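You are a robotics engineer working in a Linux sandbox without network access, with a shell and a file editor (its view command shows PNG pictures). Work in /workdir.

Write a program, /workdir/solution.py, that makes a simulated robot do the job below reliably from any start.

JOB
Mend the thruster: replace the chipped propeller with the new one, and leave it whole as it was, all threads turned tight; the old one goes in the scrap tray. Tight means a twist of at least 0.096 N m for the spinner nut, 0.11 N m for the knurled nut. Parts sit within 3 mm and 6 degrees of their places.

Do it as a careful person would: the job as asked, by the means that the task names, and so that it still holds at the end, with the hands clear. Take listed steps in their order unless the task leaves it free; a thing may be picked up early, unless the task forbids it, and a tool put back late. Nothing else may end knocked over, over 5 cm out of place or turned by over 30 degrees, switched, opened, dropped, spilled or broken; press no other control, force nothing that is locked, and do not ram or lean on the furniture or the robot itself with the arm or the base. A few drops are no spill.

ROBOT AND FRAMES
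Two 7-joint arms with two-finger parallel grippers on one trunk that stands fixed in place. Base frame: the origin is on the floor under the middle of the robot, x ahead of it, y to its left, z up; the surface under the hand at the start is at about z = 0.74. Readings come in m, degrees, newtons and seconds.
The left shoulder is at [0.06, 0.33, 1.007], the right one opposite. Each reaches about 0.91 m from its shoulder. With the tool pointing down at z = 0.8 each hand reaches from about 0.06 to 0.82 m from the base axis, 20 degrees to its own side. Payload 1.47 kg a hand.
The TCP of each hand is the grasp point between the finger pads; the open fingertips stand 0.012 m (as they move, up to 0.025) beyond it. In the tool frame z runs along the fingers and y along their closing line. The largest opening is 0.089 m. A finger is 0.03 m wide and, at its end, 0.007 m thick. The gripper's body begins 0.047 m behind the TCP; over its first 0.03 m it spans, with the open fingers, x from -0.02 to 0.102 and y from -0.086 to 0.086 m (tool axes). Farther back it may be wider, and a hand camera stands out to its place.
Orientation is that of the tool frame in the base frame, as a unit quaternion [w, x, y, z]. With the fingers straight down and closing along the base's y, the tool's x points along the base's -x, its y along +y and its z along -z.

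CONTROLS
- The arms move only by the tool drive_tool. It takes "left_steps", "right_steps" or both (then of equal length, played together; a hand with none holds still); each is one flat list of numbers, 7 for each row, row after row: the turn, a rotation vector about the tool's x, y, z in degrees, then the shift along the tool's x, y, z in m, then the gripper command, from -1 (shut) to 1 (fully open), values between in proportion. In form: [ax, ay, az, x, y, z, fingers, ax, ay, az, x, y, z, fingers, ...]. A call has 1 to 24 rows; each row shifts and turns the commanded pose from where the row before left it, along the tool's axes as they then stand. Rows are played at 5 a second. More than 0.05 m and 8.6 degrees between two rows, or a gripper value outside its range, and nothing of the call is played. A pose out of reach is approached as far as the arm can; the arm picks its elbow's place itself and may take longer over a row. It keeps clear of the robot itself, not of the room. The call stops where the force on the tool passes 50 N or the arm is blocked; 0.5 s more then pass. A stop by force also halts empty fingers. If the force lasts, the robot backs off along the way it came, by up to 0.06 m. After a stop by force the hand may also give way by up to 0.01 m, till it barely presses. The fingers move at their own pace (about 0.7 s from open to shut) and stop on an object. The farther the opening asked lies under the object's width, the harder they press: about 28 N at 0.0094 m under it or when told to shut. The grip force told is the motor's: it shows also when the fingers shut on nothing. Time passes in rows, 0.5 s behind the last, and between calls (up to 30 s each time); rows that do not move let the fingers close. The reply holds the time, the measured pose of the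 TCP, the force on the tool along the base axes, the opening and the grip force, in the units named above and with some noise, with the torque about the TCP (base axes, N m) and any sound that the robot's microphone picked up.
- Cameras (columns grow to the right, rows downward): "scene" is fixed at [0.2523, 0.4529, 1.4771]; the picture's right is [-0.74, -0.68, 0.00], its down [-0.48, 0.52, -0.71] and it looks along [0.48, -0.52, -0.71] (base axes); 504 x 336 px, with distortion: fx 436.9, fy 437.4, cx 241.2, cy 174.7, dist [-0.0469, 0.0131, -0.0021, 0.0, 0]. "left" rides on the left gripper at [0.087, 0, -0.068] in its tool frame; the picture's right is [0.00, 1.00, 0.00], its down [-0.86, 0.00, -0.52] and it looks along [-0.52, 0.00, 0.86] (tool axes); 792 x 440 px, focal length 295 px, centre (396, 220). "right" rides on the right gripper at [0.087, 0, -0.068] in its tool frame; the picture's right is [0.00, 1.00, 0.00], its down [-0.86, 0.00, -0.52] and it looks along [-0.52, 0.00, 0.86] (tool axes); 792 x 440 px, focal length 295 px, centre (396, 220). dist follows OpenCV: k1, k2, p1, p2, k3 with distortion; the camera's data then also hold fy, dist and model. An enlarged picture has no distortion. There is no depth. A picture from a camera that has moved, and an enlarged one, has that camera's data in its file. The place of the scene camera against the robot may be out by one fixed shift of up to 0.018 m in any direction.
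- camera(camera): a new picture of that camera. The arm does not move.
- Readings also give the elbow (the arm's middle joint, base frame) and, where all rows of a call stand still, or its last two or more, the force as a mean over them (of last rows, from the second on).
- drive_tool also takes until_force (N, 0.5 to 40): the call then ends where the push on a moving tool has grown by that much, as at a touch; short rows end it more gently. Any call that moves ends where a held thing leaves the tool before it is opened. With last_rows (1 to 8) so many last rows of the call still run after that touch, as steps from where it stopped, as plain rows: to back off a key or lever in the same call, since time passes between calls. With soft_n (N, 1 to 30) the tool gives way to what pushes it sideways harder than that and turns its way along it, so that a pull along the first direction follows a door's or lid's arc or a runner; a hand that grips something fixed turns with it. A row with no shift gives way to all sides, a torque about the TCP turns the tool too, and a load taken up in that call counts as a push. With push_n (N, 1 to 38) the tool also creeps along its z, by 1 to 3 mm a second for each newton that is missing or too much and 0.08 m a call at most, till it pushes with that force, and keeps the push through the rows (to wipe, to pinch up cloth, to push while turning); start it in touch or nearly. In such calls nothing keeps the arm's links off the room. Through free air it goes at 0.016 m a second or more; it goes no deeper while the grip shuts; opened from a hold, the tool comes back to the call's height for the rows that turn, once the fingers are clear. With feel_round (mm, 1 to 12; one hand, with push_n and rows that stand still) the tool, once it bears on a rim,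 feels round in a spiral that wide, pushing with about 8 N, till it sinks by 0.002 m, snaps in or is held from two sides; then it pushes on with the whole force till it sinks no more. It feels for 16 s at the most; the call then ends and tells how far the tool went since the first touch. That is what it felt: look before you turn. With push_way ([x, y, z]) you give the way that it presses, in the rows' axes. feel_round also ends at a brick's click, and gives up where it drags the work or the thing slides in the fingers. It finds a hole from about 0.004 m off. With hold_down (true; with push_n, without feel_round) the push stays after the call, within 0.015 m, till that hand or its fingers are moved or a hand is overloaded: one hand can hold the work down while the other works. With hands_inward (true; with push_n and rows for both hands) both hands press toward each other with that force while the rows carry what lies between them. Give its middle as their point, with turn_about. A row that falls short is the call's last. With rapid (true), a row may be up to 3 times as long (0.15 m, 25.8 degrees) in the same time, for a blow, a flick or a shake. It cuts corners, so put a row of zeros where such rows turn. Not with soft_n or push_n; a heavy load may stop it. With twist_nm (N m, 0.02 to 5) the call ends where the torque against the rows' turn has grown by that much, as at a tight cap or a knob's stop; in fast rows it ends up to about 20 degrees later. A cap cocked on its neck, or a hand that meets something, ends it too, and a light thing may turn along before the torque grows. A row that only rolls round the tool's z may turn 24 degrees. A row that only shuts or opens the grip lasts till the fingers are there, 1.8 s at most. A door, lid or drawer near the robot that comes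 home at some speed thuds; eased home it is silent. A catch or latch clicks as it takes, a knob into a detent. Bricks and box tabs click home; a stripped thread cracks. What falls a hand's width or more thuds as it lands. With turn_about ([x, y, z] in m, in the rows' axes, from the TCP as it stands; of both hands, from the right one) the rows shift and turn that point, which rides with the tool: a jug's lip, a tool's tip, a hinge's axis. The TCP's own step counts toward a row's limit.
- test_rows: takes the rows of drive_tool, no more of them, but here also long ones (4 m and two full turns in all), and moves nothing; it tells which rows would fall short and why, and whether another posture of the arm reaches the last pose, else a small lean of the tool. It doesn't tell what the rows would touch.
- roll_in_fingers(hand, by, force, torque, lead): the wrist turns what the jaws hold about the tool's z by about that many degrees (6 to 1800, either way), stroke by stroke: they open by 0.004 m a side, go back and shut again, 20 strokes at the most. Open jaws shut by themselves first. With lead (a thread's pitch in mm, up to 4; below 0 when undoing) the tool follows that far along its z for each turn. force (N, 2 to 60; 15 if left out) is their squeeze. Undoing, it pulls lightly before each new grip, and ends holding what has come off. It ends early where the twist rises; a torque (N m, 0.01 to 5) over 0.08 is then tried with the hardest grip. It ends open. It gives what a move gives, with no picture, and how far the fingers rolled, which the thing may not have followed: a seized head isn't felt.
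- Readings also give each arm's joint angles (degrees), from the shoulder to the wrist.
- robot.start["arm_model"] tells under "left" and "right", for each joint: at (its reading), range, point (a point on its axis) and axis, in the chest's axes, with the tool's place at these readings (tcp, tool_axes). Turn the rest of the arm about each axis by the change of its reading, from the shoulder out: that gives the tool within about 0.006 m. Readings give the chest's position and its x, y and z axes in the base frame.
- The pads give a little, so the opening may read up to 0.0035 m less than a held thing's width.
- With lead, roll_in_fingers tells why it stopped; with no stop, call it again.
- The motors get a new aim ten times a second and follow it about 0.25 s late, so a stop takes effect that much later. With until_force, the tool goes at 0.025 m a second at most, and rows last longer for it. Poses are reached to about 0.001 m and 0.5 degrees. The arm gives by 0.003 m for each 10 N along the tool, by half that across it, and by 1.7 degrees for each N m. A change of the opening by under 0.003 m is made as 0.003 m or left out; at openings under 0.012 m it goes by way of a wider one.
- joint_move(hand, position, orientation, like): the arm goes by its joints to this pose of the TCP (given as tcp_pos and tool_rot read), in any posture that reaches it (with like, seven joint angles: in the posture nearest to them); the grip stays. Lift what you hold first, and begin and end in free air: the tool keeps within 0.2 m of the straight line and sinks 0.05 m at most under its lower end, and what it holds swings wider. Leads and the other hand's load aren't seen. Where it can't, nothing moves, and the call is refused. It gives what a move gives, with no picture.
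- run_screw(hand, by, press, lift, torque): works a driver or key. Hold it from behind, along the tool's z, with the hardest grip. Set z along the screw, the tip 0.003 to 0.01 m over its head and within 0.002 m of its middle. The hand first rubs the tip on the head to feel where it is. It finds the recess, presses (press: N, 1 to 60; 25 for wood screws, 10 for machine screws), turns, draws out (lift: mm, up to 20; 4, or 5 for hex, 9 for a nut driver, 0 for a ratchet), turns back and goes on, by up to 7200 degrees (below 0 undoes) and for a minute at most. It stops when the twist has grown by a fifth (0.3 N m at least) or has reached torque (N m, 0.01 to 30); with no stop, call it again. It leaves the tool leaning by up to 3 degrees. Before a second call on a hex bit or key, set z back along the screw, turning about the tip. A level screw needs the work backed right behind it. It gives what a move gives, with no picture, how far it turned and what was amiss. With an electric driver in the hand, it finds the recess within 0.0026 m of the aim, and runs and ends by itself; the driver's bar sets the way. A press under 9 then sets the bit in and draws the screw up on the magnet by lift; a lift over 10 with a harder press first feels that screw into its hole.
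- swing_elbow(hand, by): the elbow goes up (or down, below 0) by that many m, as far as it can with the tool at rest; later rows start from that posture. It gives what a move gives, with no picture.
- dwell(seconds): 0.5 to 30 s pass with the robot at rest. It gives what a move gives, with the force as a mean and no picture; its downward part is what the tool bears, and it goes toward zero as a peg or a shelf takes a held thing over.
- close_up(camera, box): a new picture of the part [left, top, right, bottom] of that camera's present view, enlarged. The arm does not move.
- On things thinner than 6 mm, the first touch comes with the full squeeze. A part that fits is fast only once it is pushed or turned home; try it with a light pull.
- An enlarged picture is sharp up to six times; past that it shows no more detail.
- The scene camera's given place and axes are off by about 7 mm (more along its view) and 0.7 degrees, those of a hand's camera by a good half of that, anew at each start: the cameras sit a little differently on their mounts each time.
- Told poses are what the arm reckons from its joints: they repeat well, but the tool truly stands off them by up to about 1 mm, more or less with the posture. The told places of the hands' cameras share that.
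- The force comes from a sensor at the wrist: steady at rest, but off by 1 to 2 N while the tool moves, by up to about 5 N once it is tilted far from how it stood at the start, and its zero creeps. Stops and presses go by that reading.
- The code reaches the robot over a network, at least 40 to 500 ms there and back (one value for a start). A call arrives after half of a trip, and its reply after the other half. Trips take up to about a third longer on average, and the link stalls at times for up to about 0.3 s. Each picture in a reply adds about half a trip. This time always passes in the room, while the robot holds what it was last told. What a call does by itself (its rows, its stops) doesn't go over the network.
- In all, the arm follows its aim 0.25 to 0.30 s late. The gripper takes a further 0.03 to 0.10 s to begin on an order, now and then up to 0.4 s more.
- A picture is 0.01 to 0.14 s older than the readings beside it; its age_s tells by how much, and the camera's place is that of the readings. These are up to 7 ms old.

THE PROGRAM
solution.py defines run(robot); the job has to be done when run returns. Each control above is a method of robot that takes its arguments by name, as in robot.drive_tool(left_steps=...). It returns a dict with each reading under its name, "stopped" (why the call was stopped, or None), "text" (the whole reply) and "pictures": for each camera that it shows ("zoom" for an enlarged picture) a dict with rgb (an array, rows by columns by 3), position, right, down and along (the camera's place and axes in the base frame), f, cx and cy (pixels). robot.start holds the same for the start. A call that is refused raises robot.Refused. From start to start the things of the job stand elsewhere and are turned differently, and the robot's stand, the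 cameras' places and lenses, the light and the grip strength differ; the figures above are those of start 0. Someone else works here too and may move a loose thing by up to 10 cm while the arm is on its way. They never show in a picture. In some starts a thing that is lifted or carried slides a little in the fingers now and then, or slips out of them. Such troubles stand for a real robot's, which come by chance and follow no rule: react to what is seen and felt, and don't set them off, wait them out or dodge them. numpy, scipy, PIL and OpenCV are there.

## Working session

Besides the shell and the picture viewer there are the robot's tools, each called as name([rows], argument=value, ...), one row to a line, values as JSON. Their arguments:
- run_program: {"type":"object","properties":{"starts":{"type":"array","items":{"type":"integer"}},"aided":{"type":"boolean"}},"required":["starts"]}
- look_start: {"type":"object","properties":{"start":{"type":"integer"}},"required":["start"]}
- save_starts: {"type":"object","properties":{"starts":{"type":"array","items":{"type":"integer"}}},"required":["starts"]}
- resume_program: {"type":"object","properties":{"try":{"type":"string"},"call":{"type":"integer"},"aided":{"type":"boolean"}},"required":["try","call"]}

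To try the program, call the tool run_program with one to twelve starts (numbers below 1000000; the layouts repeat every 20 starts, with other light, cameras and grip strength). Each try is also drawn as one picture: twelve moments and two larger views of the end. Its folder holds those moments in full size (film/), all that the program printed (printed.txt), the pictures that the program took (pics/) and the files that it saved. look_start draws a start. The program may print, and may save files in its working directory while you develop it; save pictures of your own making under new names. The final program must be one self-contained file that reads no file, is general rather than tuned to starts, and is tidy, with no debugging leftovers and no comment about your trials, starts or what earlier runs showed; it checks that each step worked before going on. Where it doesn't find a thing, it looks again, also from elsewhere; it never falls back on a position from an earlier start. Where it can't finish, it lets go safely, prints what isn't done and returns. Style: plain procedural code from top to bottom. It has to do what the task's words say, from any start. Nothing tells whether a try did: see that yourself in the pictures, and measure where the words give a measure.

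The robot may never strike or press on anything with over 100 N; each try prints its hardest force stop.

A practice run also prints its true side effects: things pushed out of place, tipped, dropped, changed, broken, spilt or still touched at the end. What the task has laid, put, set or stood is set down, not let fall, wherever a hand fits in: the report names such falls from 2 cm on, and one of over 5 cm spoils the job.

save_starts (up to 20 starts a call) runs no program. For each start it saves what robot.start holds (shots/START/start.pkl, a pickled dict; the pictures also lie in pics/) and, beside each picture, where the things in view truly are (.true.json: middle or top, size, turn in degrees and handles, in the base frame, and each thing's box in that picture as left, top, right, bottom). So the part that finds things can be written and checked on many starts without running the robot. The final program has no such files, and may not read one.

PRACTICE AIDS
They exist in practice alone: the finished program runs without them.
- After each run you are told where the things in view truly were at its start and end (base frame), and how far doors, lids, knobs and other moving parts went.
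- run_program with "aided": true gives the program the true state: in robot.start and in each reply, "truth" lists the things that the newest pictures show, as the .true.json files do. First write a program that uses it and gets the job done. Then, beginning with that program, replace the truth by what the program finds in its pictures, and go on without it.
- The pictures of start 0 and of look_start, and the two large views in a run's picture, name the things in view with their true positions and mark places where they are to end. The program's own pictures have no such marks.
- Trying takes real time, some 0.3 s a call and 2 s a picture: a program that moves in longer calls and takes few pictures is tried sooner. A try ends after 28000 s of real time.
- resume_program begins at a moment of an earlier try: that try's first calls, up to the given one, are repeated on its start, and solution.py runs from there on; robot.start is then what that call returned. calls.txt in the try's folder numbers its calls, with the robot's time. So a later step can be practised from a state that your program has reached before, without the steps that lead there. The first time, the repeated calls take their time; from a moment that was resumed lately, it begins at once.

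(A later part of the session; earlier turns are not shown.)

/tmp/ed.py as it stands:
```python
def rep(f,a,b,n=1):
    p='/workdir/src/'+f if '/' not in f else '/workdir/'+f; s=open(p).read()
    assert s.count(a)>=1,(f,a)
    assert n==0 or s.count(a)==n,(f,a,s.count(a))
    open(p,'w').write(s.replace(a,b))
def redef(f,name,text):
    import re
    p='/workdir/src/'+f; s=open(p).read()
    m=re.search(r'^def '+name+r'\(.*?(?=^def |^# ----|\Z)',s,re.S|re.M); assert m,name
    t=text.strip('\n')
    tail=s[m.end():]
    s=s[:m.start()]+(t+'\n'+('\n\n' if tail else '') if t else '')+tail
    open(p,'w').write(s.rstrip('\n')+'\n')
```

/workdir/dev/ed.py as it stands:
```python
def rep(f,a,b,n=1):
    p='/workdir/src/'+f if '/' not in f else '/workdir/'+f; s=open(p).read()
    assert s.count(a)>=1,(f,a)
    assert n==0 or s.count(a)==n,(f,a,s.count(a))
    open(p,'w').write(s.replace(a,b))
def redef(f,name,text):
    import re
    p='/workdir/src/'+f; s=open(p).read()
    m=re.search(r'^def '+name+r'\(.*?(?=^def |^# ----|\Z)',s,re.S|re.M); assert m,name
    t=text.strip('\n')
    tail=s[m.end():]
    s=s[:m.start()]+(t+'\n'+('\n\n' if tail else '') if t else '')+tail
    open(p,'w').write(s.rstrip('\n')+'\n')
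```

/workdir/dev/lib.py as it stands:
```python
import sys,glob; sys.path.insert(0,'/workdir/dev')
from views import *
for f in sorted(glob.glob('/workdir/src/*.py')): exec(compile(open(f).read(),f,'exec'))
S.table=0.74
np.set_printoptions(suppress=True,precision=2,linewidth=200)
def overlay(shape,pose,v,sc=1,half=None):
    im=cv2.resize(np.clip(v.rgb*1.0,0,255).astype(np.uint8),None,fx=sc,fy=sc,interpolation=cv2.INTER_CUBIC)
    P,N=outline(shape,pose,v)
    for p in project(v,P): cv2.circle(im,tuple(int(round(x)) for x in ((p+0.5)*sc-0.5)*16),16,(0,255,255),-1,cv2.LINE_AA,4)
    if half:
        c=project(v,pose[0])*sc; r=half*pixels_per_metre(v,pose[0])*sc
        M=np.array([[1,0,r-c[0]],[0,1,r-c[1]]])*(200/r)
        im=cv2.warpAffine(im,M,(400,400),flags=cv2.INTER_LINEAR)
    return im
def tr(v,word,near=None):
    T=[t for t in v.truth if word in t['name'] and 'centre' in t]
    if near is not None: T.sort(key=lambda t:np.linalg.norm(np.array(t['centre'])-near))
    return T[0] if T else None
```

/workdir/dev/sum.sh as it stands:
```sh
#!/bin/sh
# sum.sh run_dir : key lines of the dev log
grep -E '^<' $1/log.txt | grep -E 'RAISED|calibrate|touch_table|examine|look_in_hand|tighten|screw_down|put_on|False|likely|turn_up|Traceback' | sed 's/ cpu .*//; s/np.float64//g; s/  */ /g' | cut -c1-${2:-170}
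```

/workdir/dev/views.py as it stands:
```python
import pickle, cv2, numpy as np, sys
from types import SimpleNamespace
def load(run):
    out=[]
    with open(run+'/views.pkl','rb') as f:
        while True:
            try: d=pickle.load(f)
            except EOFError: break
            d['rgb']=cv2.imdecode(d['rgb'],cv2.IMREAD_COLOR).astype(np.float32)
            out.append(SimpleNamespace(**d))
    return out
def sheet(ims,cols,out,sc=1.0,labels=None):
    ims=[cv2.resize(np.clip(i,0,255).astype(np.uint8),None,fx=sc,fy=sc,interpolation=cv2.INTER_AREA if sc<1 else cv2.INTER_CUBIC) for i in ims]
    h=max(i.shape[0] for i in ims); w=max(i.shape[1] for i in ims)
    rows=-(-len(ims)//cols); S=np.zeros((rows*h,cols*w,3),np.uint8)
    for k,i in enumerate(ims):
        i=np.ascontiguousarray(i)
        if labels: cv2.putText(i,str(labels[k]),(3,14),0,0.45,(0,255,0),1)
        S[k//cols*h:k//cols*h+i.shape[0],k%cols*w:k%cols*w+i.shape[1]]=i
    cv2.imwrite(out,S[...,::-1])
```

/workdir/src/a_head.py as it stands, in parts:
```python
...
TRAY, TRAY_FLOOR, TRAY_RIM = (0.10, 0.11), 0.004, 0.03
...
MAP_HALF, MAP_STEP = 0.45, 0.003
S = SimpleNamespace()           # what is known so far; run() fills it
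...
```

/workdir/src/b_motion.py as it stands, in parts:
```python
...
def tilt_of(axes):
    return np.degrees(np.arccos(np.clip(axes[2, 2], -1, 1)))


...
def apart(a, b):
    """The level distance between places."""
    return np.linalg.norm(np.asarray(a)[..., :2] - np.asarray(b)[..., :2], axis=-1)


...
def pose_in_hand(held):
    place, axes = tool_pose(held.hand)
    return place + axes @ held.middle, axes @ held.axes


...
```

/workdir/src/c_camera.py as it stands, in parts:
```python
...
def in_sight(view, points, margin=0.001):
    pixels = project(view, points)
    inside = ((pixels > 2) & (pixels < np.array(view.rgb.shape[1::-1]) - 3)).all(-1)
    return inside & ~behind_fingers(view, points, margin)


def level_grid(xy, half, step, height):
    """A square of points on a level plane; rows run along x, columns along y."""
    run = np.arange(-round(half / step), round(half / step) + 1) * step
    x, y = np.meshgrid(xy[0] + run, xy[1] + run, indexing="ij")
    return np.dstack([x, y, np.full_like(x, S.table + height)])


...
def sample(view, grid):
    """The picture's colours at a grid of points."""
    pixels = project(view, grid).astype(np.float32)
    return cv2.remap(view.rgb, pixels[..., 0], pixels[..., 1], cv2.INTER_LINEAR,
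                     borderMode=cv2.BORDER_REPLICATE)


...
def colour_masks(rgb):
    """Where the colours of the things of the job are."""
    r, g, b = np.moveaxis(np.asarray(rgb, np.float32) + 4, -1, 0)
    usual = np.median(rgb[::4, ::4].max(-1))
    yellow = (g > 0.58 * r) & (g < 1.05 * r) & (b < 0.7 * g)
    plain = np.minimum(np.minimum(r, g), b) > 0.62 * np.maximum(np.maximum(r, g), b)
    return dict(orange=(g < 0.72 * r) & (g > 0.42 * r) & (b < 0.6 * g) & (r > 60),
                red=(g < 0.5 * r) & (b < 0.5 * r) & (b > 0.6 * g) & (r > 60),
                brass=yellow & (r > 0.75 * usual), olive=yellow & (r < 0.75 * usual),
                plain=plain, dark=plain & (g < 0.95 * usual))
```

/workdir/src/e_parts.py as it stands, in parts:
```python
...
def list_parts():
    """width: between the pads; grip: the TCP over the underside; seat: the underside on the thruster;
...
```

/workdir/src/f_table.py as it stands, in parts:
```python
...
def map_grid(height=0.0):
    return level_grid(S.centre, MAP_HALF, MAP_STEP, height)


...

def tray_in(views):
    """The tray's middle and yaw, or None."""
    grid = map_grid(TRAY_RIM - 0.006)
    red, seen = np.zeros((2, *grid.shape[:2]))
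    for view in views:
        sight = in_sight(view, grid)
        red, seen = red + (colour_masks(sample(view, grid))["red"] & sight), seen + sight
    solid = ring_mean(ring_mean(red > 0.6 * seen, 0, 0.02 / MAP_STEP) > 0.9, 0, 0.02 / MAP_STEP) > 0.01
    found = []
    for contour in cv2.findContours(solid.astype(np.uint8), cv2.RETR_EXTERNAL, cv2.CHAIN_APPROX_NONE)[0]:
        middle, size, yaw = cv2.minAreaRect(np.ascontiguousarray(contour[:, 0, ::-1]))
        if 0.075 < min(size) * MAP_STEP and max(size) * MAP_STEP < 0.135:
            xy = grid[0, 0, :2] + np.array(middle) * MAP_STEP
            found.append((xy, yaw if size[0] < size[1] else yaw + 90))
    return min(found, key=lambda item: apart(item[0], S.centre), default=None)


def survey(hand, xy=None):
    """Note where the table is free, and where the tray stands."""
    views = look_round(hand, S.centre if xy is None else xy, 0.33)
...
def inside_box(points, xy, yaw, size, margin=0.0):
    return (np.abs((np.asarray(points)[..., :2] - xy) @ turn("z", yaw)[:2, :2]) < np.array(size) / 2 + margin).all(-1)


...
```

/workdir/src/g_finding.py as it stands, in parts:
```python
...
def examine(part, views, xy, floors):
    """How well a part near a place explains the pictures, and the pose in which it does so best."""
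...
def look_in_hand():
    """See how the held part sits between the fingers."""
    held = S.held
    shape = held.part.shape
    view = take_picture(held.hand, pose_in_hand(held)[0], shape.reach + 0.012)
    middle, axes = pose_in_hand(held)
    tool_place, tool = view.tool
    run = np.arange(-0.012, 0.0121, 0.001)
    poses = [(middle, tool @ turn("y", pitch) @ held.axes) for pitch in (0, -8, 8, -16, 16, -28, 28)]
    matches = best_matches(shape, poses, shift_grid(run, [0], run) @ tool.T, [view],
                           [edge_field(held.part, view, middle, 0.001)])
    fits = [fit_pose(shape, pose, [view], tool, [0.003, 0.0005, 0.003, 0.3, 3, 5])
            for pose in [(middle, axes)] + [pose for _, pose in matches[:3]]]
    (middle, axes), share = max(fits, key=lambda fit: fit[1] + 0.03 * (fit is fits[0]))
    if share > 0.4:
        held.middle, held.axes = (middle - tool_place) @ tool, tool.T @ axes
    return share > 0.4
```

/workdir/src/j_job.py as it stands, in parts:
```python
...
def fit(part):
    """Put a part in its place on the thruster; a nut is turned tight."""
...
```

```bash
cd /workdir; sh dev/sum.sh runs/011_start2 200 | head -50; grep -n -m1 -B25 'RAISED Slipped' runs/011_start2/log.txt | cut -c1-200
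```

```text
<touch_table -> None 0.7405
<calibrate -> True mount [-3.2 -0.7 0.7 0.7 -6.7 5.3] shaft [485.1 -69.6] yaw 0.02
<calibrate -> True mount [ 0.5 4.6 -3.6 5.7 -4. 3.3] shaft [484.9 -69.3] yaw 0.06
< likely_places -> []
< likely_places -> []
< likely_places -> []
< likely_places -> [[392.9 172.7 753.5]]
< examine -> share 0.64 at [392.6 172.3 753.7] tilt 1.0 yaw 88.5 | err [0.6 0.3 0.7] true tilt 0 yaw 45.0 col 0.64
< examine -> share 0.27 at [392.6 172.3 753.7] tilt 1.0 yaw 88.5 | err [-92.4 242.3 -55.3] true tilt 0 yaw -90.0 col 0.11
< set_down RAISED Slipped()
< park RAISED Slipped()
< examine -> share 0.00 
< inspect -> False TRUE {'name': 'knurled nut', 'centre': [0.427, -0.144, 0.749], 'size': [0.022, 0.022, 0.019], 'yaw': -9.0, 'tilt': 180, 'foot_top_z': [0.74, 0.759]}
< likely_places -> [[ 426.3 -142.7 750. ],[448.3 -90.7 751.7],[452.3 -14.7 750. ]]
< examine -> share 0.75 at [ 426.7 -143.8 750. ] tilt 178.7 yaw -0.0 | err [-0.3 0.2 1. ] true tilt 180 yaw -9.0 col 0.99
< examine -> share 0.58 at [ 425.6 -143.7 753.6] tilt 6.5 yaw -0.0 | err [-59.4 -73.7 -80.4] true tilt 0 yaw -90.0 col 1.00
< grasp -> False
< examine -> share 0.76 at [ 427.2 -143.6 749.8] tilt 179.0 yaw 0.0 | err [0.2 0.4 0.8] true tilt 180 yaw -9.0 col 0.99
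< examine -> share 0.60 at [ 425.8 -143.5 754.3] tilt 3.6 yaw -0.0 | err [-59.2 -73.5 -79.7] true tilt 0 yaw -90.0 col 1.00
< grasp -> False
< examine -> share 0.76 at [ 426.9 -143.8 749.5] tilt 179.2 yaw -0.0 | err [-0.1 0.2 0.5] true tilt 180 yaw -9.0 col 0.99
< examine -> share 0.57 at [ 425.7 -143.5 753.7] tilt 4.9 yaw -0.0 | err [-59.3 -73.5 -80.3] true tilt 0 yaw -90.0 col 1.00
< grasp -> False
< examine -> share 0.77 at [ 426.8 -143.6 750.2] tilt 179.0 yaw 0.0 | err [-0.2 0.4 1.2] true tilt 180 yaw -9.0 col 0.99
< examine -> share 0.59 at [ 426.7 -144.1 756. ] tilt 5.6 yaw 0.2 | err [-58.3 -74.1 -78. ] true tilt 0 yaw -90.0 col 1.00
< grasp -> False
< examine -> share 0.74 at [ 426.9 -143.9 749.8] tilt 178.2 yaw -0.0 | err [-0.1 0.1 0.8] true tilt 180 yaw -9.0 col 0.99
< examine -> share 0.62 at [ 425.8 -143.6 754.2] tilt 0.8 yaw 0.0 | err [-59.2 -73.6 -79.8] true tilt 0 yaw -90.0 col 1.00
< grasp -> False
< examine -> share 0.74 at [ 426.6 -143.9 750.2] tilt 178.6 yaw -0.0 | err [-0.4 0.1 1.2] true tilt 180 yaw -9.0 col 0.98
< examine -> share 0.69 at [ 427.2 -143.7 755.2] tilt 9.4 yaw 0.0 | err [-57.8 -73.7 -78.8] true tilt 0 yaw -90.0 col 1.00
< grasp -> False
< examine -> share 0.73 at [ 426.8 -143.8 749.9] tilt 177.5 yaw 0.0 | err [-0.2 0.2 0.9] true tilt 180 yaw -9.0 col 0.99
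< examine -> share 0.58 at [ 426. -143. 754.2] tilt 1.5 yaw 0.1 | err [-59. -73. -79.8] true tilt 0 yaw -90.0 col 1.00
< grasp -> False
< examine -> share 0.73 at [ 426.7 -143.7 750.1] tilt 178.1 yaw 0.0 | err [-0.3 0.3 1.1] true tilt 180 yaw -9.0 col 0.99
< examine -> share 0.65 at [ 427.2 -143.6 755.4] tilt 11.2 yaw -0.2 | err [-57.8 -73.6 -78.6] true tilt 0 yaw -90.0 col 1.00
< grasp -> False
< examine -> share 0.73 at [ 427. -143.6 750. ] tilt 177.8 yaw 0.0 | err [-0. 0.4 1. ] true tilt 180 yaw -9.0 col 0.99
< examine -> share 0.66 at [ 427.3 -143.7 755.2] tilt 11.0 yaw -0.1 | err [-57.7 -73.7 -78.8] true tilt 0 yaw -90.0 col 1.00
< grasp -> False
< examine -> share 0.73 at [ 426.8 -143.8 749.7] tilt 178.0 yaw -0.0 | err [-0.2 0.2 0.7] true tilt 180 yaw -9.0 col 0.99
< examine -> share 0.57 at [ 426.7 -144. 755.4] tilt 5.7 yaw -0.0 | err [-58.3 -74. -78.6] true tilt 0 yaw -90.0 col 1.00
< grasp -> False
< examine -> share 0.74 at [ 426.8 -143.7 750.3] tilt 178.4 yaw -0.0 | err [-0.2 0.3 1.3] true tilt 180 yaw -9.0 col 0.98
< examine -> share 0.61 at [ 425.9 -143.1 754.2] tilt 0.9 yaw 0.1 | err [-59.1 -73.1 -79.8] true tilt 0 yaw -90.0 col 1.00
< grasp -> False
< examine -> share 0.72 at [ 426.8 -143.7 749.5] tilt 177.5 yaw -0.0 | err [-0.2 0.3 0.5] true tilt 180 yaw -9.0 col 0.98
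< examine -> share 0.55 at [ 425.7 -143.5 753.5] tilt 4.7 yaw -0.0 | err [-59.3 -73.5 -80.5] true tilt 0 yaw -90.0 col 1.00
< grasp -> False
195-      #202  331.7 drive r n1 [ 484.4 -115.5  858.7] y-18.4 l-0.1 r-0.3 F [0.2, -0.1, 0.3] Mz -0.01 w 0.0336 0.1 q [  16   10   12  124   -3   46 -132] 
196-      #203  335.3 drive r n13 [ 485.  -115.2  859. ] y71.9 l-0.1 r0.2 F [0.4, 0.0, 0.1] Mz -0.01 w 0.0336 0.1 q [ 39  10 -13 124   3  46 132] 
197-      #204  336.7 drive r n1 [ 484.8 -115.4  859.4] y72.0 l-0.1 r0.2 F [-1.5, 0.4, 0.6] Mz 0.0 w 0.0204 27.5 q [ 39  10 -13 124   3  46 132] 
198-      #205  339.9 drive r n12 [ 484.8 -115.4  859.8] y-17.8 l0.2 r-0.1 F [0.2, -0.2, 0.4] Mz 0.0 w 0.0204 28.2 q [  15   10   12  124   -3   46 -133] 
199-      #206  341.1 drive r n1 [ 484.8 -115.4  859.8] y-17.9 l0.2 r-0.1 F [0.3, -0.1, 0.1] Mz -0.01 w 0.0336 0.1 q [  15   10   12  124   -3   46 -133] 
200-      #207  344.6 drive r n13 [ 485.7 -115.5  860.2] y71.3 l-0.4 r0.1 F [0.3, -0.1, 0.3] Mz -0.01 w 0.0336 0.0 q [ 39   9 -12 125   3  46 133] 
201-      #208  345.8 drive r n1 [ 485.  -115.6  860.1] y71.6 l-0.5 r0.2 F [-1.4, 0.3, 0.5] Mz 0.0 w 0.0204 27.9 q [ 39   9 -12 125   3  46 133] 
202-      #209  349.2 drive r n12 [ 485.  -115.4  860.5] y-18.5 l0.1 r0.1 F [1.2, 1.0, -0.2] Mz 0.01 w 0.0204 28.0 q [  15   10   12  124   -2   47 -133] 
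203-      #210  350.4 drive r n1 [ 484.9 -115.2  862.1] y-17.9 l0.2 r0.1 F [0.0, -0.1, 0.2] Mz -0.01 w 0.0336 0.1 q [  15    9   12  124   -2   47 -134] 
204-      #211  353.8 drive r n13 [ 485.3 -115.9  859.5] y71.1 l-0.2 r-0.1 F [0.6, 0.5, 0.2] Mz -0.02 w 0.0336 0.0 q [ 38  10 -12 125   3  46 134] 
205-      #212  355.3 drive r n1 [ 484.8 -115.   859.6] y71.3 l-0.1 r-0.1 F [-1.3, 0.5, 0.5] Mz -0.02 w 0.0204 28.6 q [ 39   9 -12 125   3  46 134] 
206-      #213  358.5 drive r n12 [ 485.2 -115.5  859.7] y-18.4 l0.1 r0.3 F [-0.5, 0.1, 2.7] Mz -0.01 w 0.0204 27.8 q [  14    9   13  125   -3   46 -133] 
207-<    unscrew -> None cpu 0.1
208->    lift() t=358
209-      #214  360.3 drive r n5 [ 484.9 -115.1  878.8] y-18.6 l0.1 r0.3 F [0.1, 0.1, -0.1] Mz -0.01 w 0.0204 27.8 q [  14    8   13  124   -2   49 -133] 
210-      #215  361.4 drive r n1 [ 485.7 -116.1  887.4] y-18.6 l0.1 r0.3 F [0.2, -0.1, 0.2] Mz 0.0 w 0.0204 27.7 q [  14    7   13  123   -2   50 -134] 
211-<    lift -> True cpu 0.0
212-<  fetch -> None cpu 0.1
213->  park([ 485.  -115.3  837. ], None) t=361
214->    free_spot({'right'}, 0.0112, knurled nut) t=361
215-<    free_spot -> [367.9 -69.3] cpu 0.0
216->    set_down([367.9 -69.3]) t=361
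217-      #216  363.5 drive r n6 [ 485.5 -115.7  887.6] y-153.3 l0.4 r0.1 F [0.4, 0.2, 0.3] Mz 0.0 w 0.0204 28.2 q [ 21   7   6 123  -1  50   1] 
218-      #217  365.2 drive r n4 [368.2 -69.5 886.7] y-140.3 l0.3 r-0.0 F [0.3, 0.0, 0.0] Mz 0.0 w 0.0204 28.2 q [ 27  -6  13 138   2  48  -1] 
219-      #218  367.1 drive r n5 [368.4 -68.9 886.5] y-35.0 l-0.0 r0.4 F [0.3, 0.2, 0.2] Mz -0.01 w 0.0 22.8 q [  33   -6    7  138    1   48 -106] heard: thud | STOP 5 (right hand): the held thing le
220:<    set_down RAISED Slipped()
```

```bash
cd /workdir && grep -E '^<' runs/011_start13/log.txt | sed 's/ cpu .*//; s/np.float64//g; s/  */ /g' | cut -c1-170 | tail -28
```

```text
< lift -> True
< fetch -> None
< free_spot -> [ 484.9 -143.8]
< look_in_hand -> True share 0.58 mid [-11.6 -0.2 26.5] lean -8.8 at [ 477.3 -135.4 756.8] tilt 8.7 yaw -148.7 | err [ -7.7 8.6 -11.2] true tilt 0 yaw 20.0
< set_down -> False height 109.8
< free_spot -> [ 409.9 -170.8]
< set_down RAISED Slipped()
< park RAISED Slipped()
< examine -> share 0.00 
< inspect -> False TRUE {'name': 'spinner nut', 'centre': [0.439, -0.149, 0.75], 'size': [0.02, 0.02, 0.024], 'yaw': -21.0, 'tilt': 88, 'foot_top_z': [0.736, 0.763]}
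< likely_places -> [[ 442.2 -141.8 752.6],[476.2 -71.8 758.8],[454.2 -79.8 752.6],[ 366.2 -109.8 752.6]]
< examine -> share 0.59 at [ 438.9 -149.4 750.1] tilt 86.4 yaw -116.4 | err [-0.1 -0.4 0.1] true tilt 88 yaw -21.0 col 1.00
< examine -> share 0.39 at [ 441.2 -148. 754.9] tilt 97.0 yaw -31.7 | err [ 73.2 -203. 5.9] true tilt 0 yaw 149.0 col 0.76
< inspect -> True
< find -> None
<take_off -> None
< survey -> None tray None
< survey -> None tray [[390.7 -73.4],111.8]
< grasp -> True
< lift -> True
< fetch -> None
< look_in_hand -> True share 0.66 mid [-0.7 0. 26.8] lean -1.0 at [390.6 -73.5 772.2] tilt 1.1 yaw 97.0 | err [-0.4 0.5 0.2] true tilt 0 yaw -36.0
< set_down -> True
< survey -> None tray None
< survey -> None tray None
< survey -> None tray None
<scrap RAISED Unfinished('the scrap tray was not found')
<let_go -> None
```

```bash
cd /workdir && grep -A12 -m2 '^> *grasp' runs/011_start2/log.txt | sed -E 's/ +/ /g; s/Mz.* q / q/' | cut -c1-200; echo; grep -B14 -A8 'share 0.58 mid' runs/011_start13/log.txt | sed -E 's/ +/ /g' | cut -c1-200
cat > /tmp/v.py <<'E'
exec(open('/workdir/dev/lib.py').read())
V=load('runs/011_start13'); W=load('runs/011_start2')
h=[v for v in V if v.caller=='look_in_hand'][3]
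s=[v for v in V if v.caller=='survey']
i=[v for v in W if v.caller=='inspect']
print(len(s),len(i))
sheet([h.rgb,i[7].rgb]+[v.rgb for v in s[12:16]],2,'/tmp/m.png',sc=0.8)
E
python3 /tmp/v.py
```

```text
> grasp(knurled nut, right, [ 426.7 -143.8 766.6], -285, 0) t=407
 #250 409.8 drive r n2 [ 426.7 -143.8 890.1] y74.9 l-0.0 r-0.2 F [0.2, 0.0, 0.3]  q[ 16 -5 11 136 1 49 131] 
 #251 414.1 drive r n17 [ 426.6 -143.2 806.5] y75.0 l-0.0 r-0.2 F [0.4, -0.2, 0.4]  q[ 16 5 11 141 -2 34 133] 
 #253 417.2 drive r n11 [ 426.7 -143.4 794. ] y75.0 l-0.0 r-0.2 F [0.2, 0.2, 1.3]  q[ 16 7 11 141 -3 32 134] STOP 5 (right hand): the force on the tool changed by as much as was asked; the commanded p
 #254 419.2 drive r n6 [ 426. -144.1 890.1] y75.0 l0.0 r0.2 F [0.2, 0.1, 0.2]  q[ 16 -5 11 136 2 49 131] 
< grasp -> False cpu 0.0
> find(knurled nut, [ 485. -115.3 837. ]) t=419
> inspect(knurled nut, right, [ 426.7 -143.8]) t=419
 #255 420.9 drive r n2 [ 426. -143.6 890.3] y91.9 l-0.0 r0.2 F [0.4, -0.2, 0.2]  q[ 16 -5 10 136 1 49 114] 
 pic 47 inspect
 #258 424.8 drive r n7 [ 427.1 -144.2 890.4] y-153.0 l-0.2 r-0.1 F [0.6, -0.1, 0.2]  q[ 21 -5 6 136 1 49 -1] 
 pic 48 inspect
 #261 428.5 drive r n6 [ 426.9 -143.8 890.4] y-38.1 l0.3 r0.1 F [0.3, -0.1, 0.2]  q[ 25 -5 2 136 1 49 -116] 
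--
> grasp(knurled nut, right, [ 427.2 -143.6 766.4], -285, 0) t=430
 #264 434.9 drive r n12 [ 426.7 -143.6 890.2] y75.0 l0.1 r-0.1 F [0.3, 0.2, 0.3]  q[ 13 -5 14 136 2 49 131] 
 #265 439.1 drive r n17 [ 426.9 -144.3 807.1] y75.2 l-0.0 r0.0 F [0.5, -0.1, 0.5]  q[ 13 5 14 141 -2 34 134] 
 #267 442.3 drive r n11 [ 427.3 -144.1 794.1] y75.2 l0.1 r-0.1 F [0.1, -0.3, 1.6]  q[ 13 8 14 141 -4 32 134] STOP 6 (right hand): the force on the tool changed by as much as was asked; the commanded p
 #268 444.3 drive r n6 [ 426.8 -143.6 890.5] y75.2 l0.1 r-0.1 F [0.0, 0.0, 0.3]  q[ 13 -5 14 136 2 49 131] 
< grasp -> False cpu 0.0
> find(knurled nut, [ 485. -115.3 837. ]) t=444
> inspect(knurled nut, right, [ 427.2 -143.6]) t=444
 #269 445.6 drive r n2 [ 427.1 -143.5 890.2] y91.8 l0.2 r0.0 F [0.3, -0.1, 0.4]  q[ 14 -5 13 136 2 49 114] 
 pic 50 inspect
 #272 449.4 drive r n6 [ 427.1 -143.3 890.3] y-152.9 l-0.1 r0.2 F [0.2, 0.2, -0.1]  q[ 19 -5 8 136 1 49 -1] 
 pic 51 inspect
 #275 453.1 drive r n6 [ 426.4 -143.9 891.2] y-37.9 l-0.1 r-0.2 F [0.1, 0.2, 0.4]  q[ 23 -5 4 136 0 49 -115] 

< lift -> True cpu 0.0
< fetch -> None cpu 0.1
> park([484.9 30.2 834.6], None) t=622
> free_spot({'left'}, 0.0102, spinner nut) t=622
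< free_spot -> [ 484.9 -143.8] cpu 0.0
> set_down([ 484.9 -143.8]) t=622
 #374 624.2 drive l n6 [485.7 30.2 887.5] y145.1 l-0.4 r0.2 F [-0.4, 0.2, -0.6] Mz 0.0 w 0.0187 28.0 q [ 35 15 0 112 0 54 0] 
 #375 625.9 drive l n5 [ 486.1 -143.3 888.3] y132.1 l-0.1 r0.0 F [0.2, -0.1, -0.2] Mz 0.0 w 0.0187 27.7 q [46 37 3 78 -2 65 1] 
 #376 626.8 drive l n1 [ 485.3 -143.3 887.7] y132.1 l-0.2 r0.2 F [-0.2, -0.2, -0.5] Mz 0.0 w 0.0187 27.8 q [46 37 3 78 -2 65 1] 
 #377 627.7 drive l n1 [ 485.7 -144.1 889. ] y132.1 l-0.2 r0.2 F [-0.3, 0.0, -0.6] Mz 0.0 w 0.0187 27.9 q [46 37 3 78 -2 66 1] 
 #378 629.4 drive l n4 [ 484.8 -143.4 818.1] y132.1 l-0.3 r0.2 F [-0.4, -0.2, -0.8] Mz -0.01 w 0.0187 27.4 q [46 42 4 82 -3 56 2] 
 #379 631.7 drive l n8 [ 485.2 -144.3 783.4] y132.1 l-0.2 r0.2 F [-0.3, -0.1, -0.4] Mz 0.0 w 0.0187 27.9 q [46 45 3 83 -3 52 2] 
> look_in_hand() t=632
 pic 47 look_in_hand
< look_in_hand -> True share 0.58 mid [-11.6 -0.2 26.5] lean -8.8 at [ 477.3 -135.4 756.8] tilt 8.7 yaw -148.7 | err [ -7.7 8.6 -11.2] true tilt 0 yaw 20.0 cpu 0.2
 #382 635.6 drive l n8 [ 494.9 -154.7 769.4] y131.7 l-8.5 r0.1 F [-0.4, 0.0, -0.6] Mz -0.01 w 0.0187 27.7 q [46 57 3 61 -3 70 1] 
 #383 637.7 drive l n6 [ 495.5 -154.9 886.9] y131.7 l-8.7 r-0.0 F [-0.2, 0.0, -0.3] Mz 0.0 w 0.0187 28.1 q [46 52 4 52 -3 85 1] 
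< set_down -> False height 109.8 cpu 0.3
> free_spot({'left'}, 0.0102, spinner nut) t=638
< free_spot -> [ 409.9 -170.8] cpu 0.0
> set_down([ 409.9 -170.8]) t=638
 #384 638.9 drive l n2 [ 495.3 -155.2 887.4] y131.7 l0.0 r0.1 F [-0.4, -0.1, 0.1] Mz 0.0 w 0.0187 28.1 q [45 41 4 72 -3 67 1] 
 #385 640.3 drive l n3 [ 409.3 -170. 886.9] y124.9 l0.1 r0.1 F [-0.2, -0.4, -0.8] Mz -0.01 w 0.0187 27.7 q [50 31 7 88 -4 61 2] 
21 54
```

View /tmp/m.png

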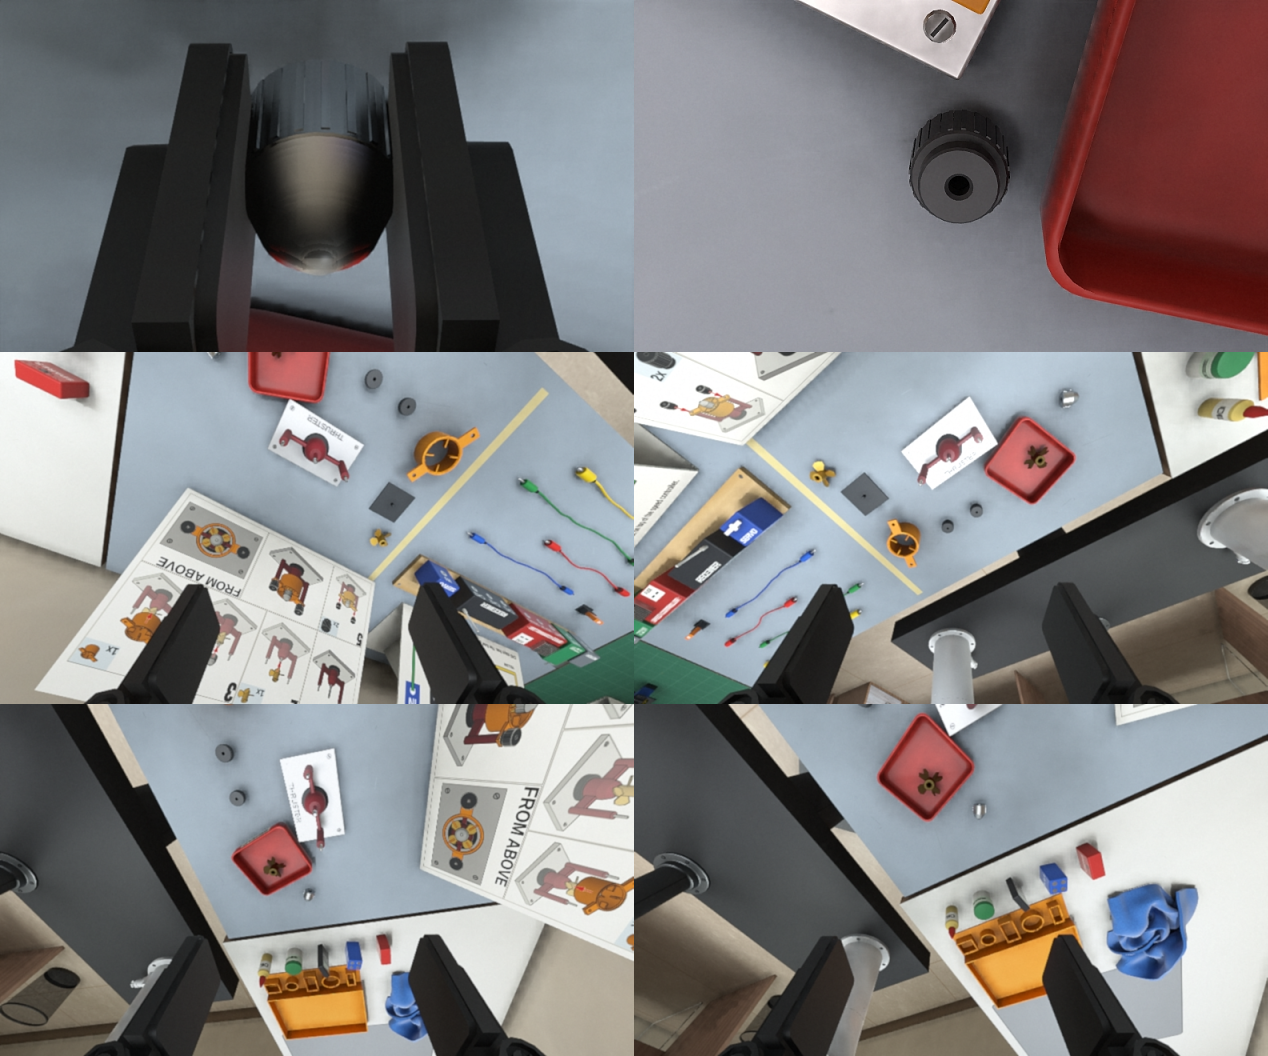

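```bash
cd /workdir && cat > /tmp/e.py <<'E'
exec(open('/workdir/dev/ed.py').read())
rep('c_camera.py','red=(g < 0.5 * r) & (b < 0.5 * r) & (b > 0.6 * g) & (r > 60),','red=(g < 0.72 * r) & (b < 0.78 * r) & (b > 0.72 * g) & (r > 45),')
redef('f_table.py','tray_in','''
def tray_in(views):
    """The middle and yaw of a red patch of the tray's size near the thruster, or None."""
    grid = map_grid(TRAY_RIM / 2)
    red, seen = np.zeros((2, *grid.shape[:2]), np.float32)
    for view in views:
        sight = in_sight(view, grid)
        red, seen = red + (colour_masks(sample(view, grid))["red"] & sight), seen + sight
    red = np.where(seen > 0, red / np.maximum(seen, 1), 0.4)
    patch, found = level_grid([0, 0], 0.09, MAP_STEP, 0), []
    for yaw in range(0, 180, 3):
        core, edge, outer = (inside_box(patch, [0, 0], yaw, TRAY, margin) for margin in (-0.015, 0.002, 0.016))
        inside, around = edge - 0.7 * core, outer & ~edge
        score = cv2.filter2D(red, -1, inside / inside.sum() - around / around.sum())
        score -= apart(grid, S.centre) > 0.33
        found.append((score.max(), grid.reshape(-1, 3)[score.argmax(), :2], yaw))
    score, xy, yaw = max(found, key=lambda item: item[0])
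    return (xy, yaw) if score > 0.6 else None
''')
E
python3 /tmp/e.py; cat > dev/t_tray.py <<'E'
exec(open('/workdir/dev/lib.py').read())
import inspect as I, re
src=open('/workdir/src/f_table.py').read().replace('return (xy, yaw) if score > 0.6 else None','return xy,yaw,score')
exec(src)
for run in sys.argv[1:]:
    V=[v for v in load(run) if v.caller=='survey']
    out=[]
    for k in range(0,len(V),3):
        S.centre=V[k].centre_xy
        xy,yaw,sc=tray_in(V[k:k+3])
        T=[t for v in V[k:k+3] for t in v.truth if t['name']=='scrap tray']
        out.append('%.2f %s %d'%(sc,np.round((xy-T[0]['centre'][:2])*1000).astype(int),(yaw-T[0]['yaw']+90)%180-90) if T else '%.2f none'%sc)
    print(run[5:],' | '.join(out), T and T[0]['size'])
E
python3 dev/t_tray.py runs/009_* runs/011_*
```

```text
009_start0 0.78 [ 3 -6] -88 | 0.86 [ 0 -3] 89 | 0.83 [ 0 -6] 89 | 0.81 [ 0 -6] 89 [0.11, 0.1, 0.03]
009_start1 0.73 [ 1 -5] -87 | 0.80 [ 1 -7] -87 | 0.83 [ 1 -4] -87 | 0.75 [ 1 -4] -87 | 0.83 [ 4 -1] -90 [0.11, 0.1, 0.03]
009_start11 0.68 [ 4 -7] 87 | 0.82 [ 0 -2] 87 [0.11, 0.1, 0.03]
009_start5 0.82 [ 1 -6] -89 | 0.86 [-2 -4] -89 | 0.86 [ 1 -4] -89 | 0.88 [ 1 -1] -89 | 0.85 [ 1 -4] -89 | 0.87 [ 1 -1] 88 [0.11, 0.1, 0.03]
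011_start0 0.77 [ 3 -9] -88 | 0.88 [ 0 -3] 89 | 0.82 [ 0 -6] 89 | 0.81 [ 0 -6] 89 | 0.78 [ 0 -6] 89 [0.11, 0.1, 0.03]
011_start13 0.67 [-5 -4] -90 | 0.87 [-2 -2] -90 | 0.87 [-2 -2] -90 | 0.91 [1 1] -90 | 0.85 [-2 -2] -90 | 0.89 [1 1] -90 | 0.81 [-2 -8] 87 [0.11, 0.1, 0.03]
011_start15 0.88 [ 0 -1] -88 | 0.85 [-1 -7] 89 | 0.86 [-1 -4] 89 | 0.87 [ 2 -1] 89 | 0.85 [-1 -4] 89 | 0.84 [ 2 -1] 89 | 0.82 [-1 -7] 89 | 0.84 [ 2 -1] 89 [0.11, 0.1, 0.03]
011_start2 0.85 [ 0 -4] -89 | 0.84 [ 0 -4] 88 [0.11, 0.1, 0.03]
```

```bash
cd /workdir && sed -i 's/grid = map_grid(TRAY_RIM \/ 2)/grid = map_grid(TRAY_RIM - 0.004)/' src/f_table.py && python3 dev/t_tray.py runs/009_* runs/011_* | cut -c1-190
cat > dev/t_hand.py <<'E'
exec(open('/workdir/dev/lib.py').read())
S.parts=list_parts()
def truth_of(v,part,near):
    word={'nozzle':'nozzle'}.get(part.name,part.name)
    T=[t for t in v.truth if word in t['name'] and 'centre' in t and 'goal' not in t['name']]
    return min(T,key=lambda t:np.linalg.norm(np.array(t['centre'])-near),default=None)
for run in sys.argv[1:]:
    for v in load(run):
        if v.caller!='look_in_hand': continue
        part=S.parts[v.part]
        S.held=SimpleNamespace(part=part,hand=v.hand,middle=v.held[0],axes=v.held[1])
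        take_picture=lambda *a: v
        tool_pose=lambda h: v.tool
        p0=pose_in_hand(S.held)[0]; t=truth_of(v,part,p0)
        ok=look_in_hand(); p=pose_in_hand(S.held)
        e0=(p0-t['centre'])@v.tool[1]*1000; e=(p[0]-t['centre'])@v.tool[1]*1000
        if np.abs(e).max()>1.6 or np.abs(e0).max()>2.5 or not ok or abs(tilt_of(p[1])-t['tilt'])>2.5: print(run[5:],v.n,part.name,ok,'before',e0.round(1),'after',e.round(1),'tilt %.1f'%tilt_of(p[1]),t['tilt'])
E
cat > /tmp/e.py <<'E'
exec(open('/workdir/dev/ed.py').read())
rep('g_finding.py','''    (middle, axes), share = max(fits, key=lambda fit: fit[1] + 0.03 * (fit is fits[0]))
''','''    (middle, axes), share = max(fits, key=lambda fit: fit[1] - 10 * np.linalg.norm(fit[0][0] - middle))
''')
E
python3 /tmp/e.py; python3 dev/t_hand.py runs/009_* runs/011_*
```

```text
009_start0 0.85 [ 3 -3] 89 | 0.89 [0 0] 89 | 0.90 [0 0] 89 | 0.88 [0 0] 89 [0.11, 0.1, 0.03]
009_start1 0.79 [1 1] 87 | 0.84 [1 2] 87 | 0.87 [1 2] -87 | 0.82 [1 2] 87 | 0.88 [ 1 -1] -90 [0.11, 0.1, 0.03]
009_start11 0.80 [ 4 -1] 87 | 0.87 [0 4] -87 [0.11, 0.1, 0.03]
009_start5 0.90 [1 0] -89 | 0.87 [ 1 -1] -89 | 0.92 [ 1 -1] -89 | 0.92 [ 1 -1] -89 | 0.89 [ 1 -1] -89 | 0.90 [ 1 -1] -89 [0.11, 0.1, 0.03]
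011_start0 0.84 [ 3 -3] 89 | 0.89 [0 0] 89 | 0.88 [0 0] 89 | 0.87 [0 0] 89 | 0.85 [0 0] 89 [0.11, 0.1, 0.03]
011_start13 0.69 [-2 -4] -90 | 0.91 [1 1] -90 | 0.91 [1 1] -90 | 0.91 [1 1] -90 | 0.90 [1 1] -90 | 0.88 [1 1] -90 | 0.87 [1 1] -90 [0.11, 0.1, 0.03]
011_start15 0.92 [3 2] 89 | 0.91 [-1 -1] 89 | 0.90 [-1 -1] 89 | 0.91 [-1 -1] 89 | 0.88 [-1 -1] 89 | 0.89 [-1 -1] 89 | 0.88 [-1 -1] 89 | 0.89 [-1 -1] 89 [0.11, 0.1, 0.03]
011_start2 0.83 [0 2] -89 | 0.89 [0 2] 88 [0.11, 0.1, 0.03]
009_start0 44 knurled nut True before [ 0.1 -0.5 -0.4] after [-1.6 -0.3  1.3] tilt 0.3 0
009_start0 61 new propeller True before [ 0.  -0.  -0.4] after [-0.4 -0.1  0.2] tilt 2.5 0
009_start1 42 chipped propeller True before [ 0.   0.1 -0.8] after [ 0.8  0.2 -1.7] tilt 0.6 0
009_start1 55 new propeller True before [ 0.1  0.  -0.7] after [ 1.   0.1 -1.8] tilt 0.4 1
009_start11 30 knurled nut True before [-1.3  1.3 -0.6] after [-2.3  1.6  0.7] tilt 0.2 0
009_start5 44 spinner nut True before [ 0.7  1.2 -2.7] after [ 1.   1.2 -1.9] tilt 0.1 0
009_start5 71 spinner nut True before [ 0.1 -0.1 -0.6] after [ 0.3 -0.1 -1.3] tilt 4.1 1
011_start0 42 knurled nut True before [ 0.4  0.1 -0.4] after [-1.7  0.2  1.2] tilt 0.4 0
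011_start0 65 spinner nut True before [ 0.4 -0.1  3.9] after [-0.3  0.  -0.3] tilt 0.8 0
011_start0 88 knurled nut True before [-0.7 -0.4 -0.4] after [-2.1 -0.2  1.3] tilt 0.3 0
011_start0 89 knurled nut True before [-1.5  0.   1.6] after [-1.5  0.   1.6] tilt 0.8 0
011_start0 96 knurled nut True before [-0.6 -0.3 -0. ] after [-2.3 -0.2  1.4] tilt 1.3 2
011_start0 97 knurled nut True before [-2.3  0.4  1.1] after [-2.3  0.4  1. ] tilt 0.3 1
011_start0 98 knurled nut True before [-1.9 -0.2  1.6] after [-1.9 -0.2  1.6] tilt 0.3 0
011_start0 99 knurled nut True before [-2.3 -0.1  1.7] after [-2.2 -0.1  1.7] tilt 0.3 0
011_start0 100 knurled nut True before [-1.9  0.5  1.9] after [-1.9  0.5  1.9] tilt 0.3 0
011_start0 101 knurled nut True before [-2.1 -0.2  1.8] after [-2.1 -0.2  1.8] tilt 0.4 1
011_start13 45 knurled nut True before [-0.   0.1  1. ] after [-1.7  0.2  0.2] tilt 0.5 0
011_start13 47 spinner nut True before [-0.2  0.1 -0.1] after [ 0.4  0.3 -2.7] tilt 1.1 0
011_start15 30 knurled nut True before [-0.9  0.4 -1.5] after [-1.7  0.4  0.1] tilt 1.1 1
011_start15 32 spinner nut True before [-0.1  0.1  0.8] after [-0.5  0.1 -1.2] tilt 3.2 0
011_start15 39 chipped propeller True before [-0.2  0.7 -1. ] after [ 0.7  0.8 -2.3] tilt 0.4 0
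011_start15 68 spinner nut True before [ 0.1  0.1 -1.3] after [-0.   0.1 -1.6] tilt 2.0 1
```

```bash
cd /workdir && cat > dev/t_dims.py <<'E'
exec(open('/workdir/dev/lib.py').read())
S.parts=list_parts()
V=[v for run in glob.glob('runs/009_*')+glob.glob('runs/011_*') for v in load(run) if v.caller=='look_in_hand']
for v in V: v.rgb=v.rgb.astype(np.uint8)
pickle.dump(V,open('/tmp/hand.pkl','wb'))
k=[v for v in V if v.part<2]
ims=[]
for v in k[:6:2]+[v for v in V if v.part==3][:6:2]:
    v.rgb=v.rgb.astype(np.float32)
    part=S.parts[v.part]
    p0=v.tool[0]+v.tool[1]@v.held[0]
    t=tr(v,part.name,p0)
    vv=SimpleNamespace(**vars(v)); vv.rgb=255*(v.rgb/255)**0.5
    ims.append(overlay(part.shape,(np.array(t['centre']),np.eye(3)),vv,2,0.017))
sheet(ims,3,'/tmp/m.png',1.1)
E
python3 dev/t_dims.py; grep -E '^<' runs/011_start0/log.txt | grep -E 'put_on|screw_down|tighten|is_seated|take_off|scrap|fit' | sed 's/ cpu .*//; s/np.float64//g; s/  */ /g' | cut -c1-120|tr '\n' ';'
```

```text
<take_off -> None;<take_off -> None;<take_off -> None;<take_off -> None;<scrap -> None;< put_on -> True height 56.1;< is_seated -> True;<fit -> None;< put_on -> True height 88.9;< tighten -> 0.24;< screw_down -> True turned [0, 0, 0, 2196, 0, 0];< is_seated -> True;<fit -> None;< put_on -> True height 49.8;< is_seated -> True;<fit -> None;< put_on -> True height 90.3;< tighten -> 0.22;< screw_down -> True turned [2189, 0, 0, 2196, 0, 0];< is_seated -> True;<fit -> None;< put_on -> True height 89.9;< tighten -> 0.21;< screw_down -> True turned [2189, 2181, 0, 2196, 0, 0];< is_seated -> True;<fit -> None;
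```

View /tmp/m.png

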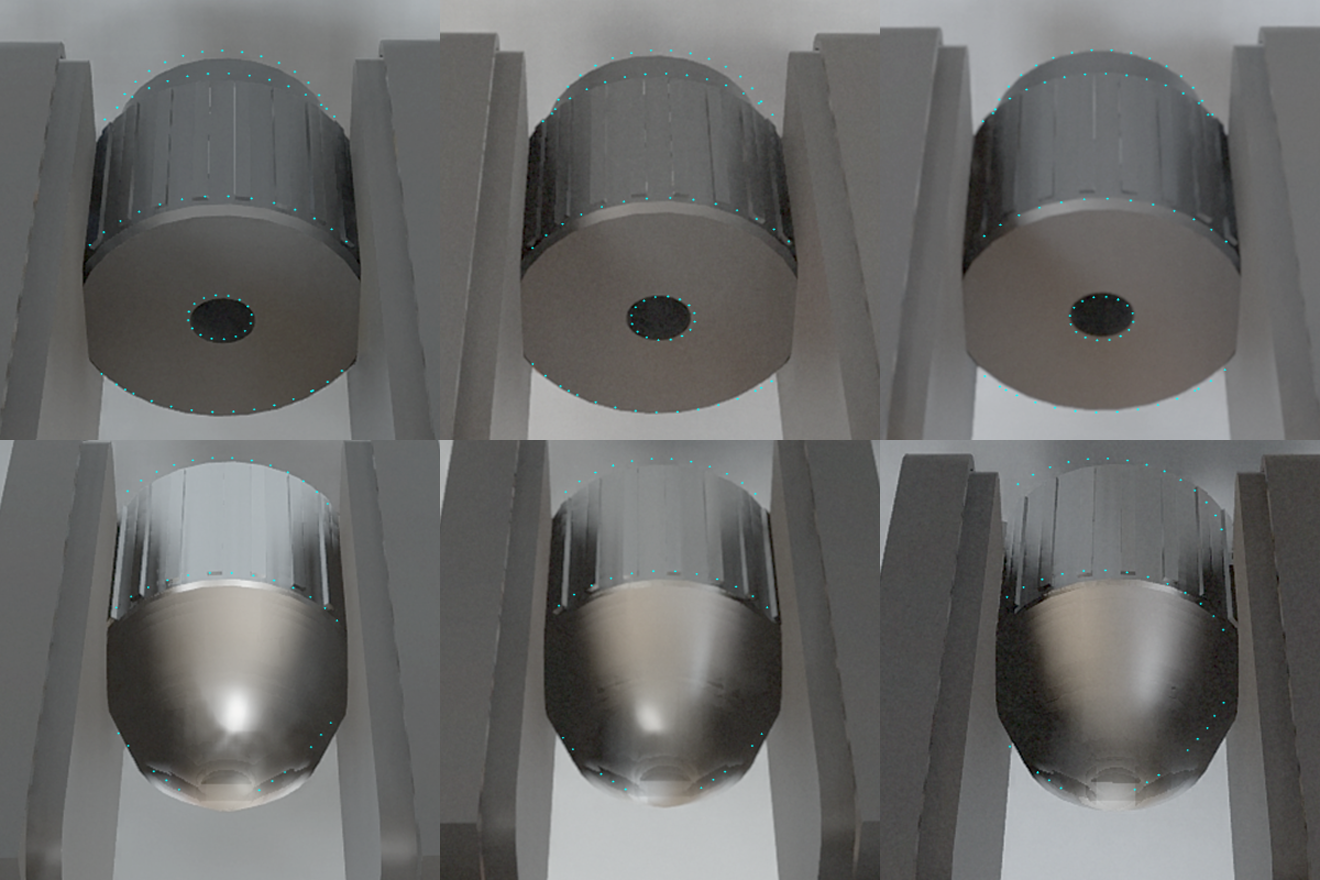

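```bash
cd /workdir && cat > /tmp/v.py <<'E'
exec(open('/workdir/dev/lib.py').read())
S.parts=list_parts()
ims=[]
for run in ('runs/009_start11','runs/011_start13'):
    V=[v for v in load(run) if v.caller=='inspect' and v.part==3][-3:]
    t=tr(V[0],'spinner')
    sh,pose=examine(S.parts[3],V,np.array(t['centre'][:2]),(0,0.004,0.008)); print(sh,pose[0],t)
    ims+=[overlay(S.parts[3].shape,pose,v,3,0.016) for v in V]
sheet(ims,3,'/tmp/m.png',1.1)
E
python3 /tmp/v.py
```

```text
0.652694689546936 [0.33 0.05 0.75] {'name': 'spinner nut', 'centre': [0.33, 0.051, 0.75], 'size': [0.02, 0.02, 0.024], 'yaw': -106.0, 'tilt': 88, 'foot_top_z': [0.736, 0.763]}
0.593477937661137 [ 0.44 -0.15  0.75] {'name': 'spinner nut', 'centre': [0.439, -0.149, 0.75], 'size': [0.02, 0.02, 0.024], 'yaw': -21.0, 'tilt': 88, 'foot_top_z': [0.736, 0.763]}
```

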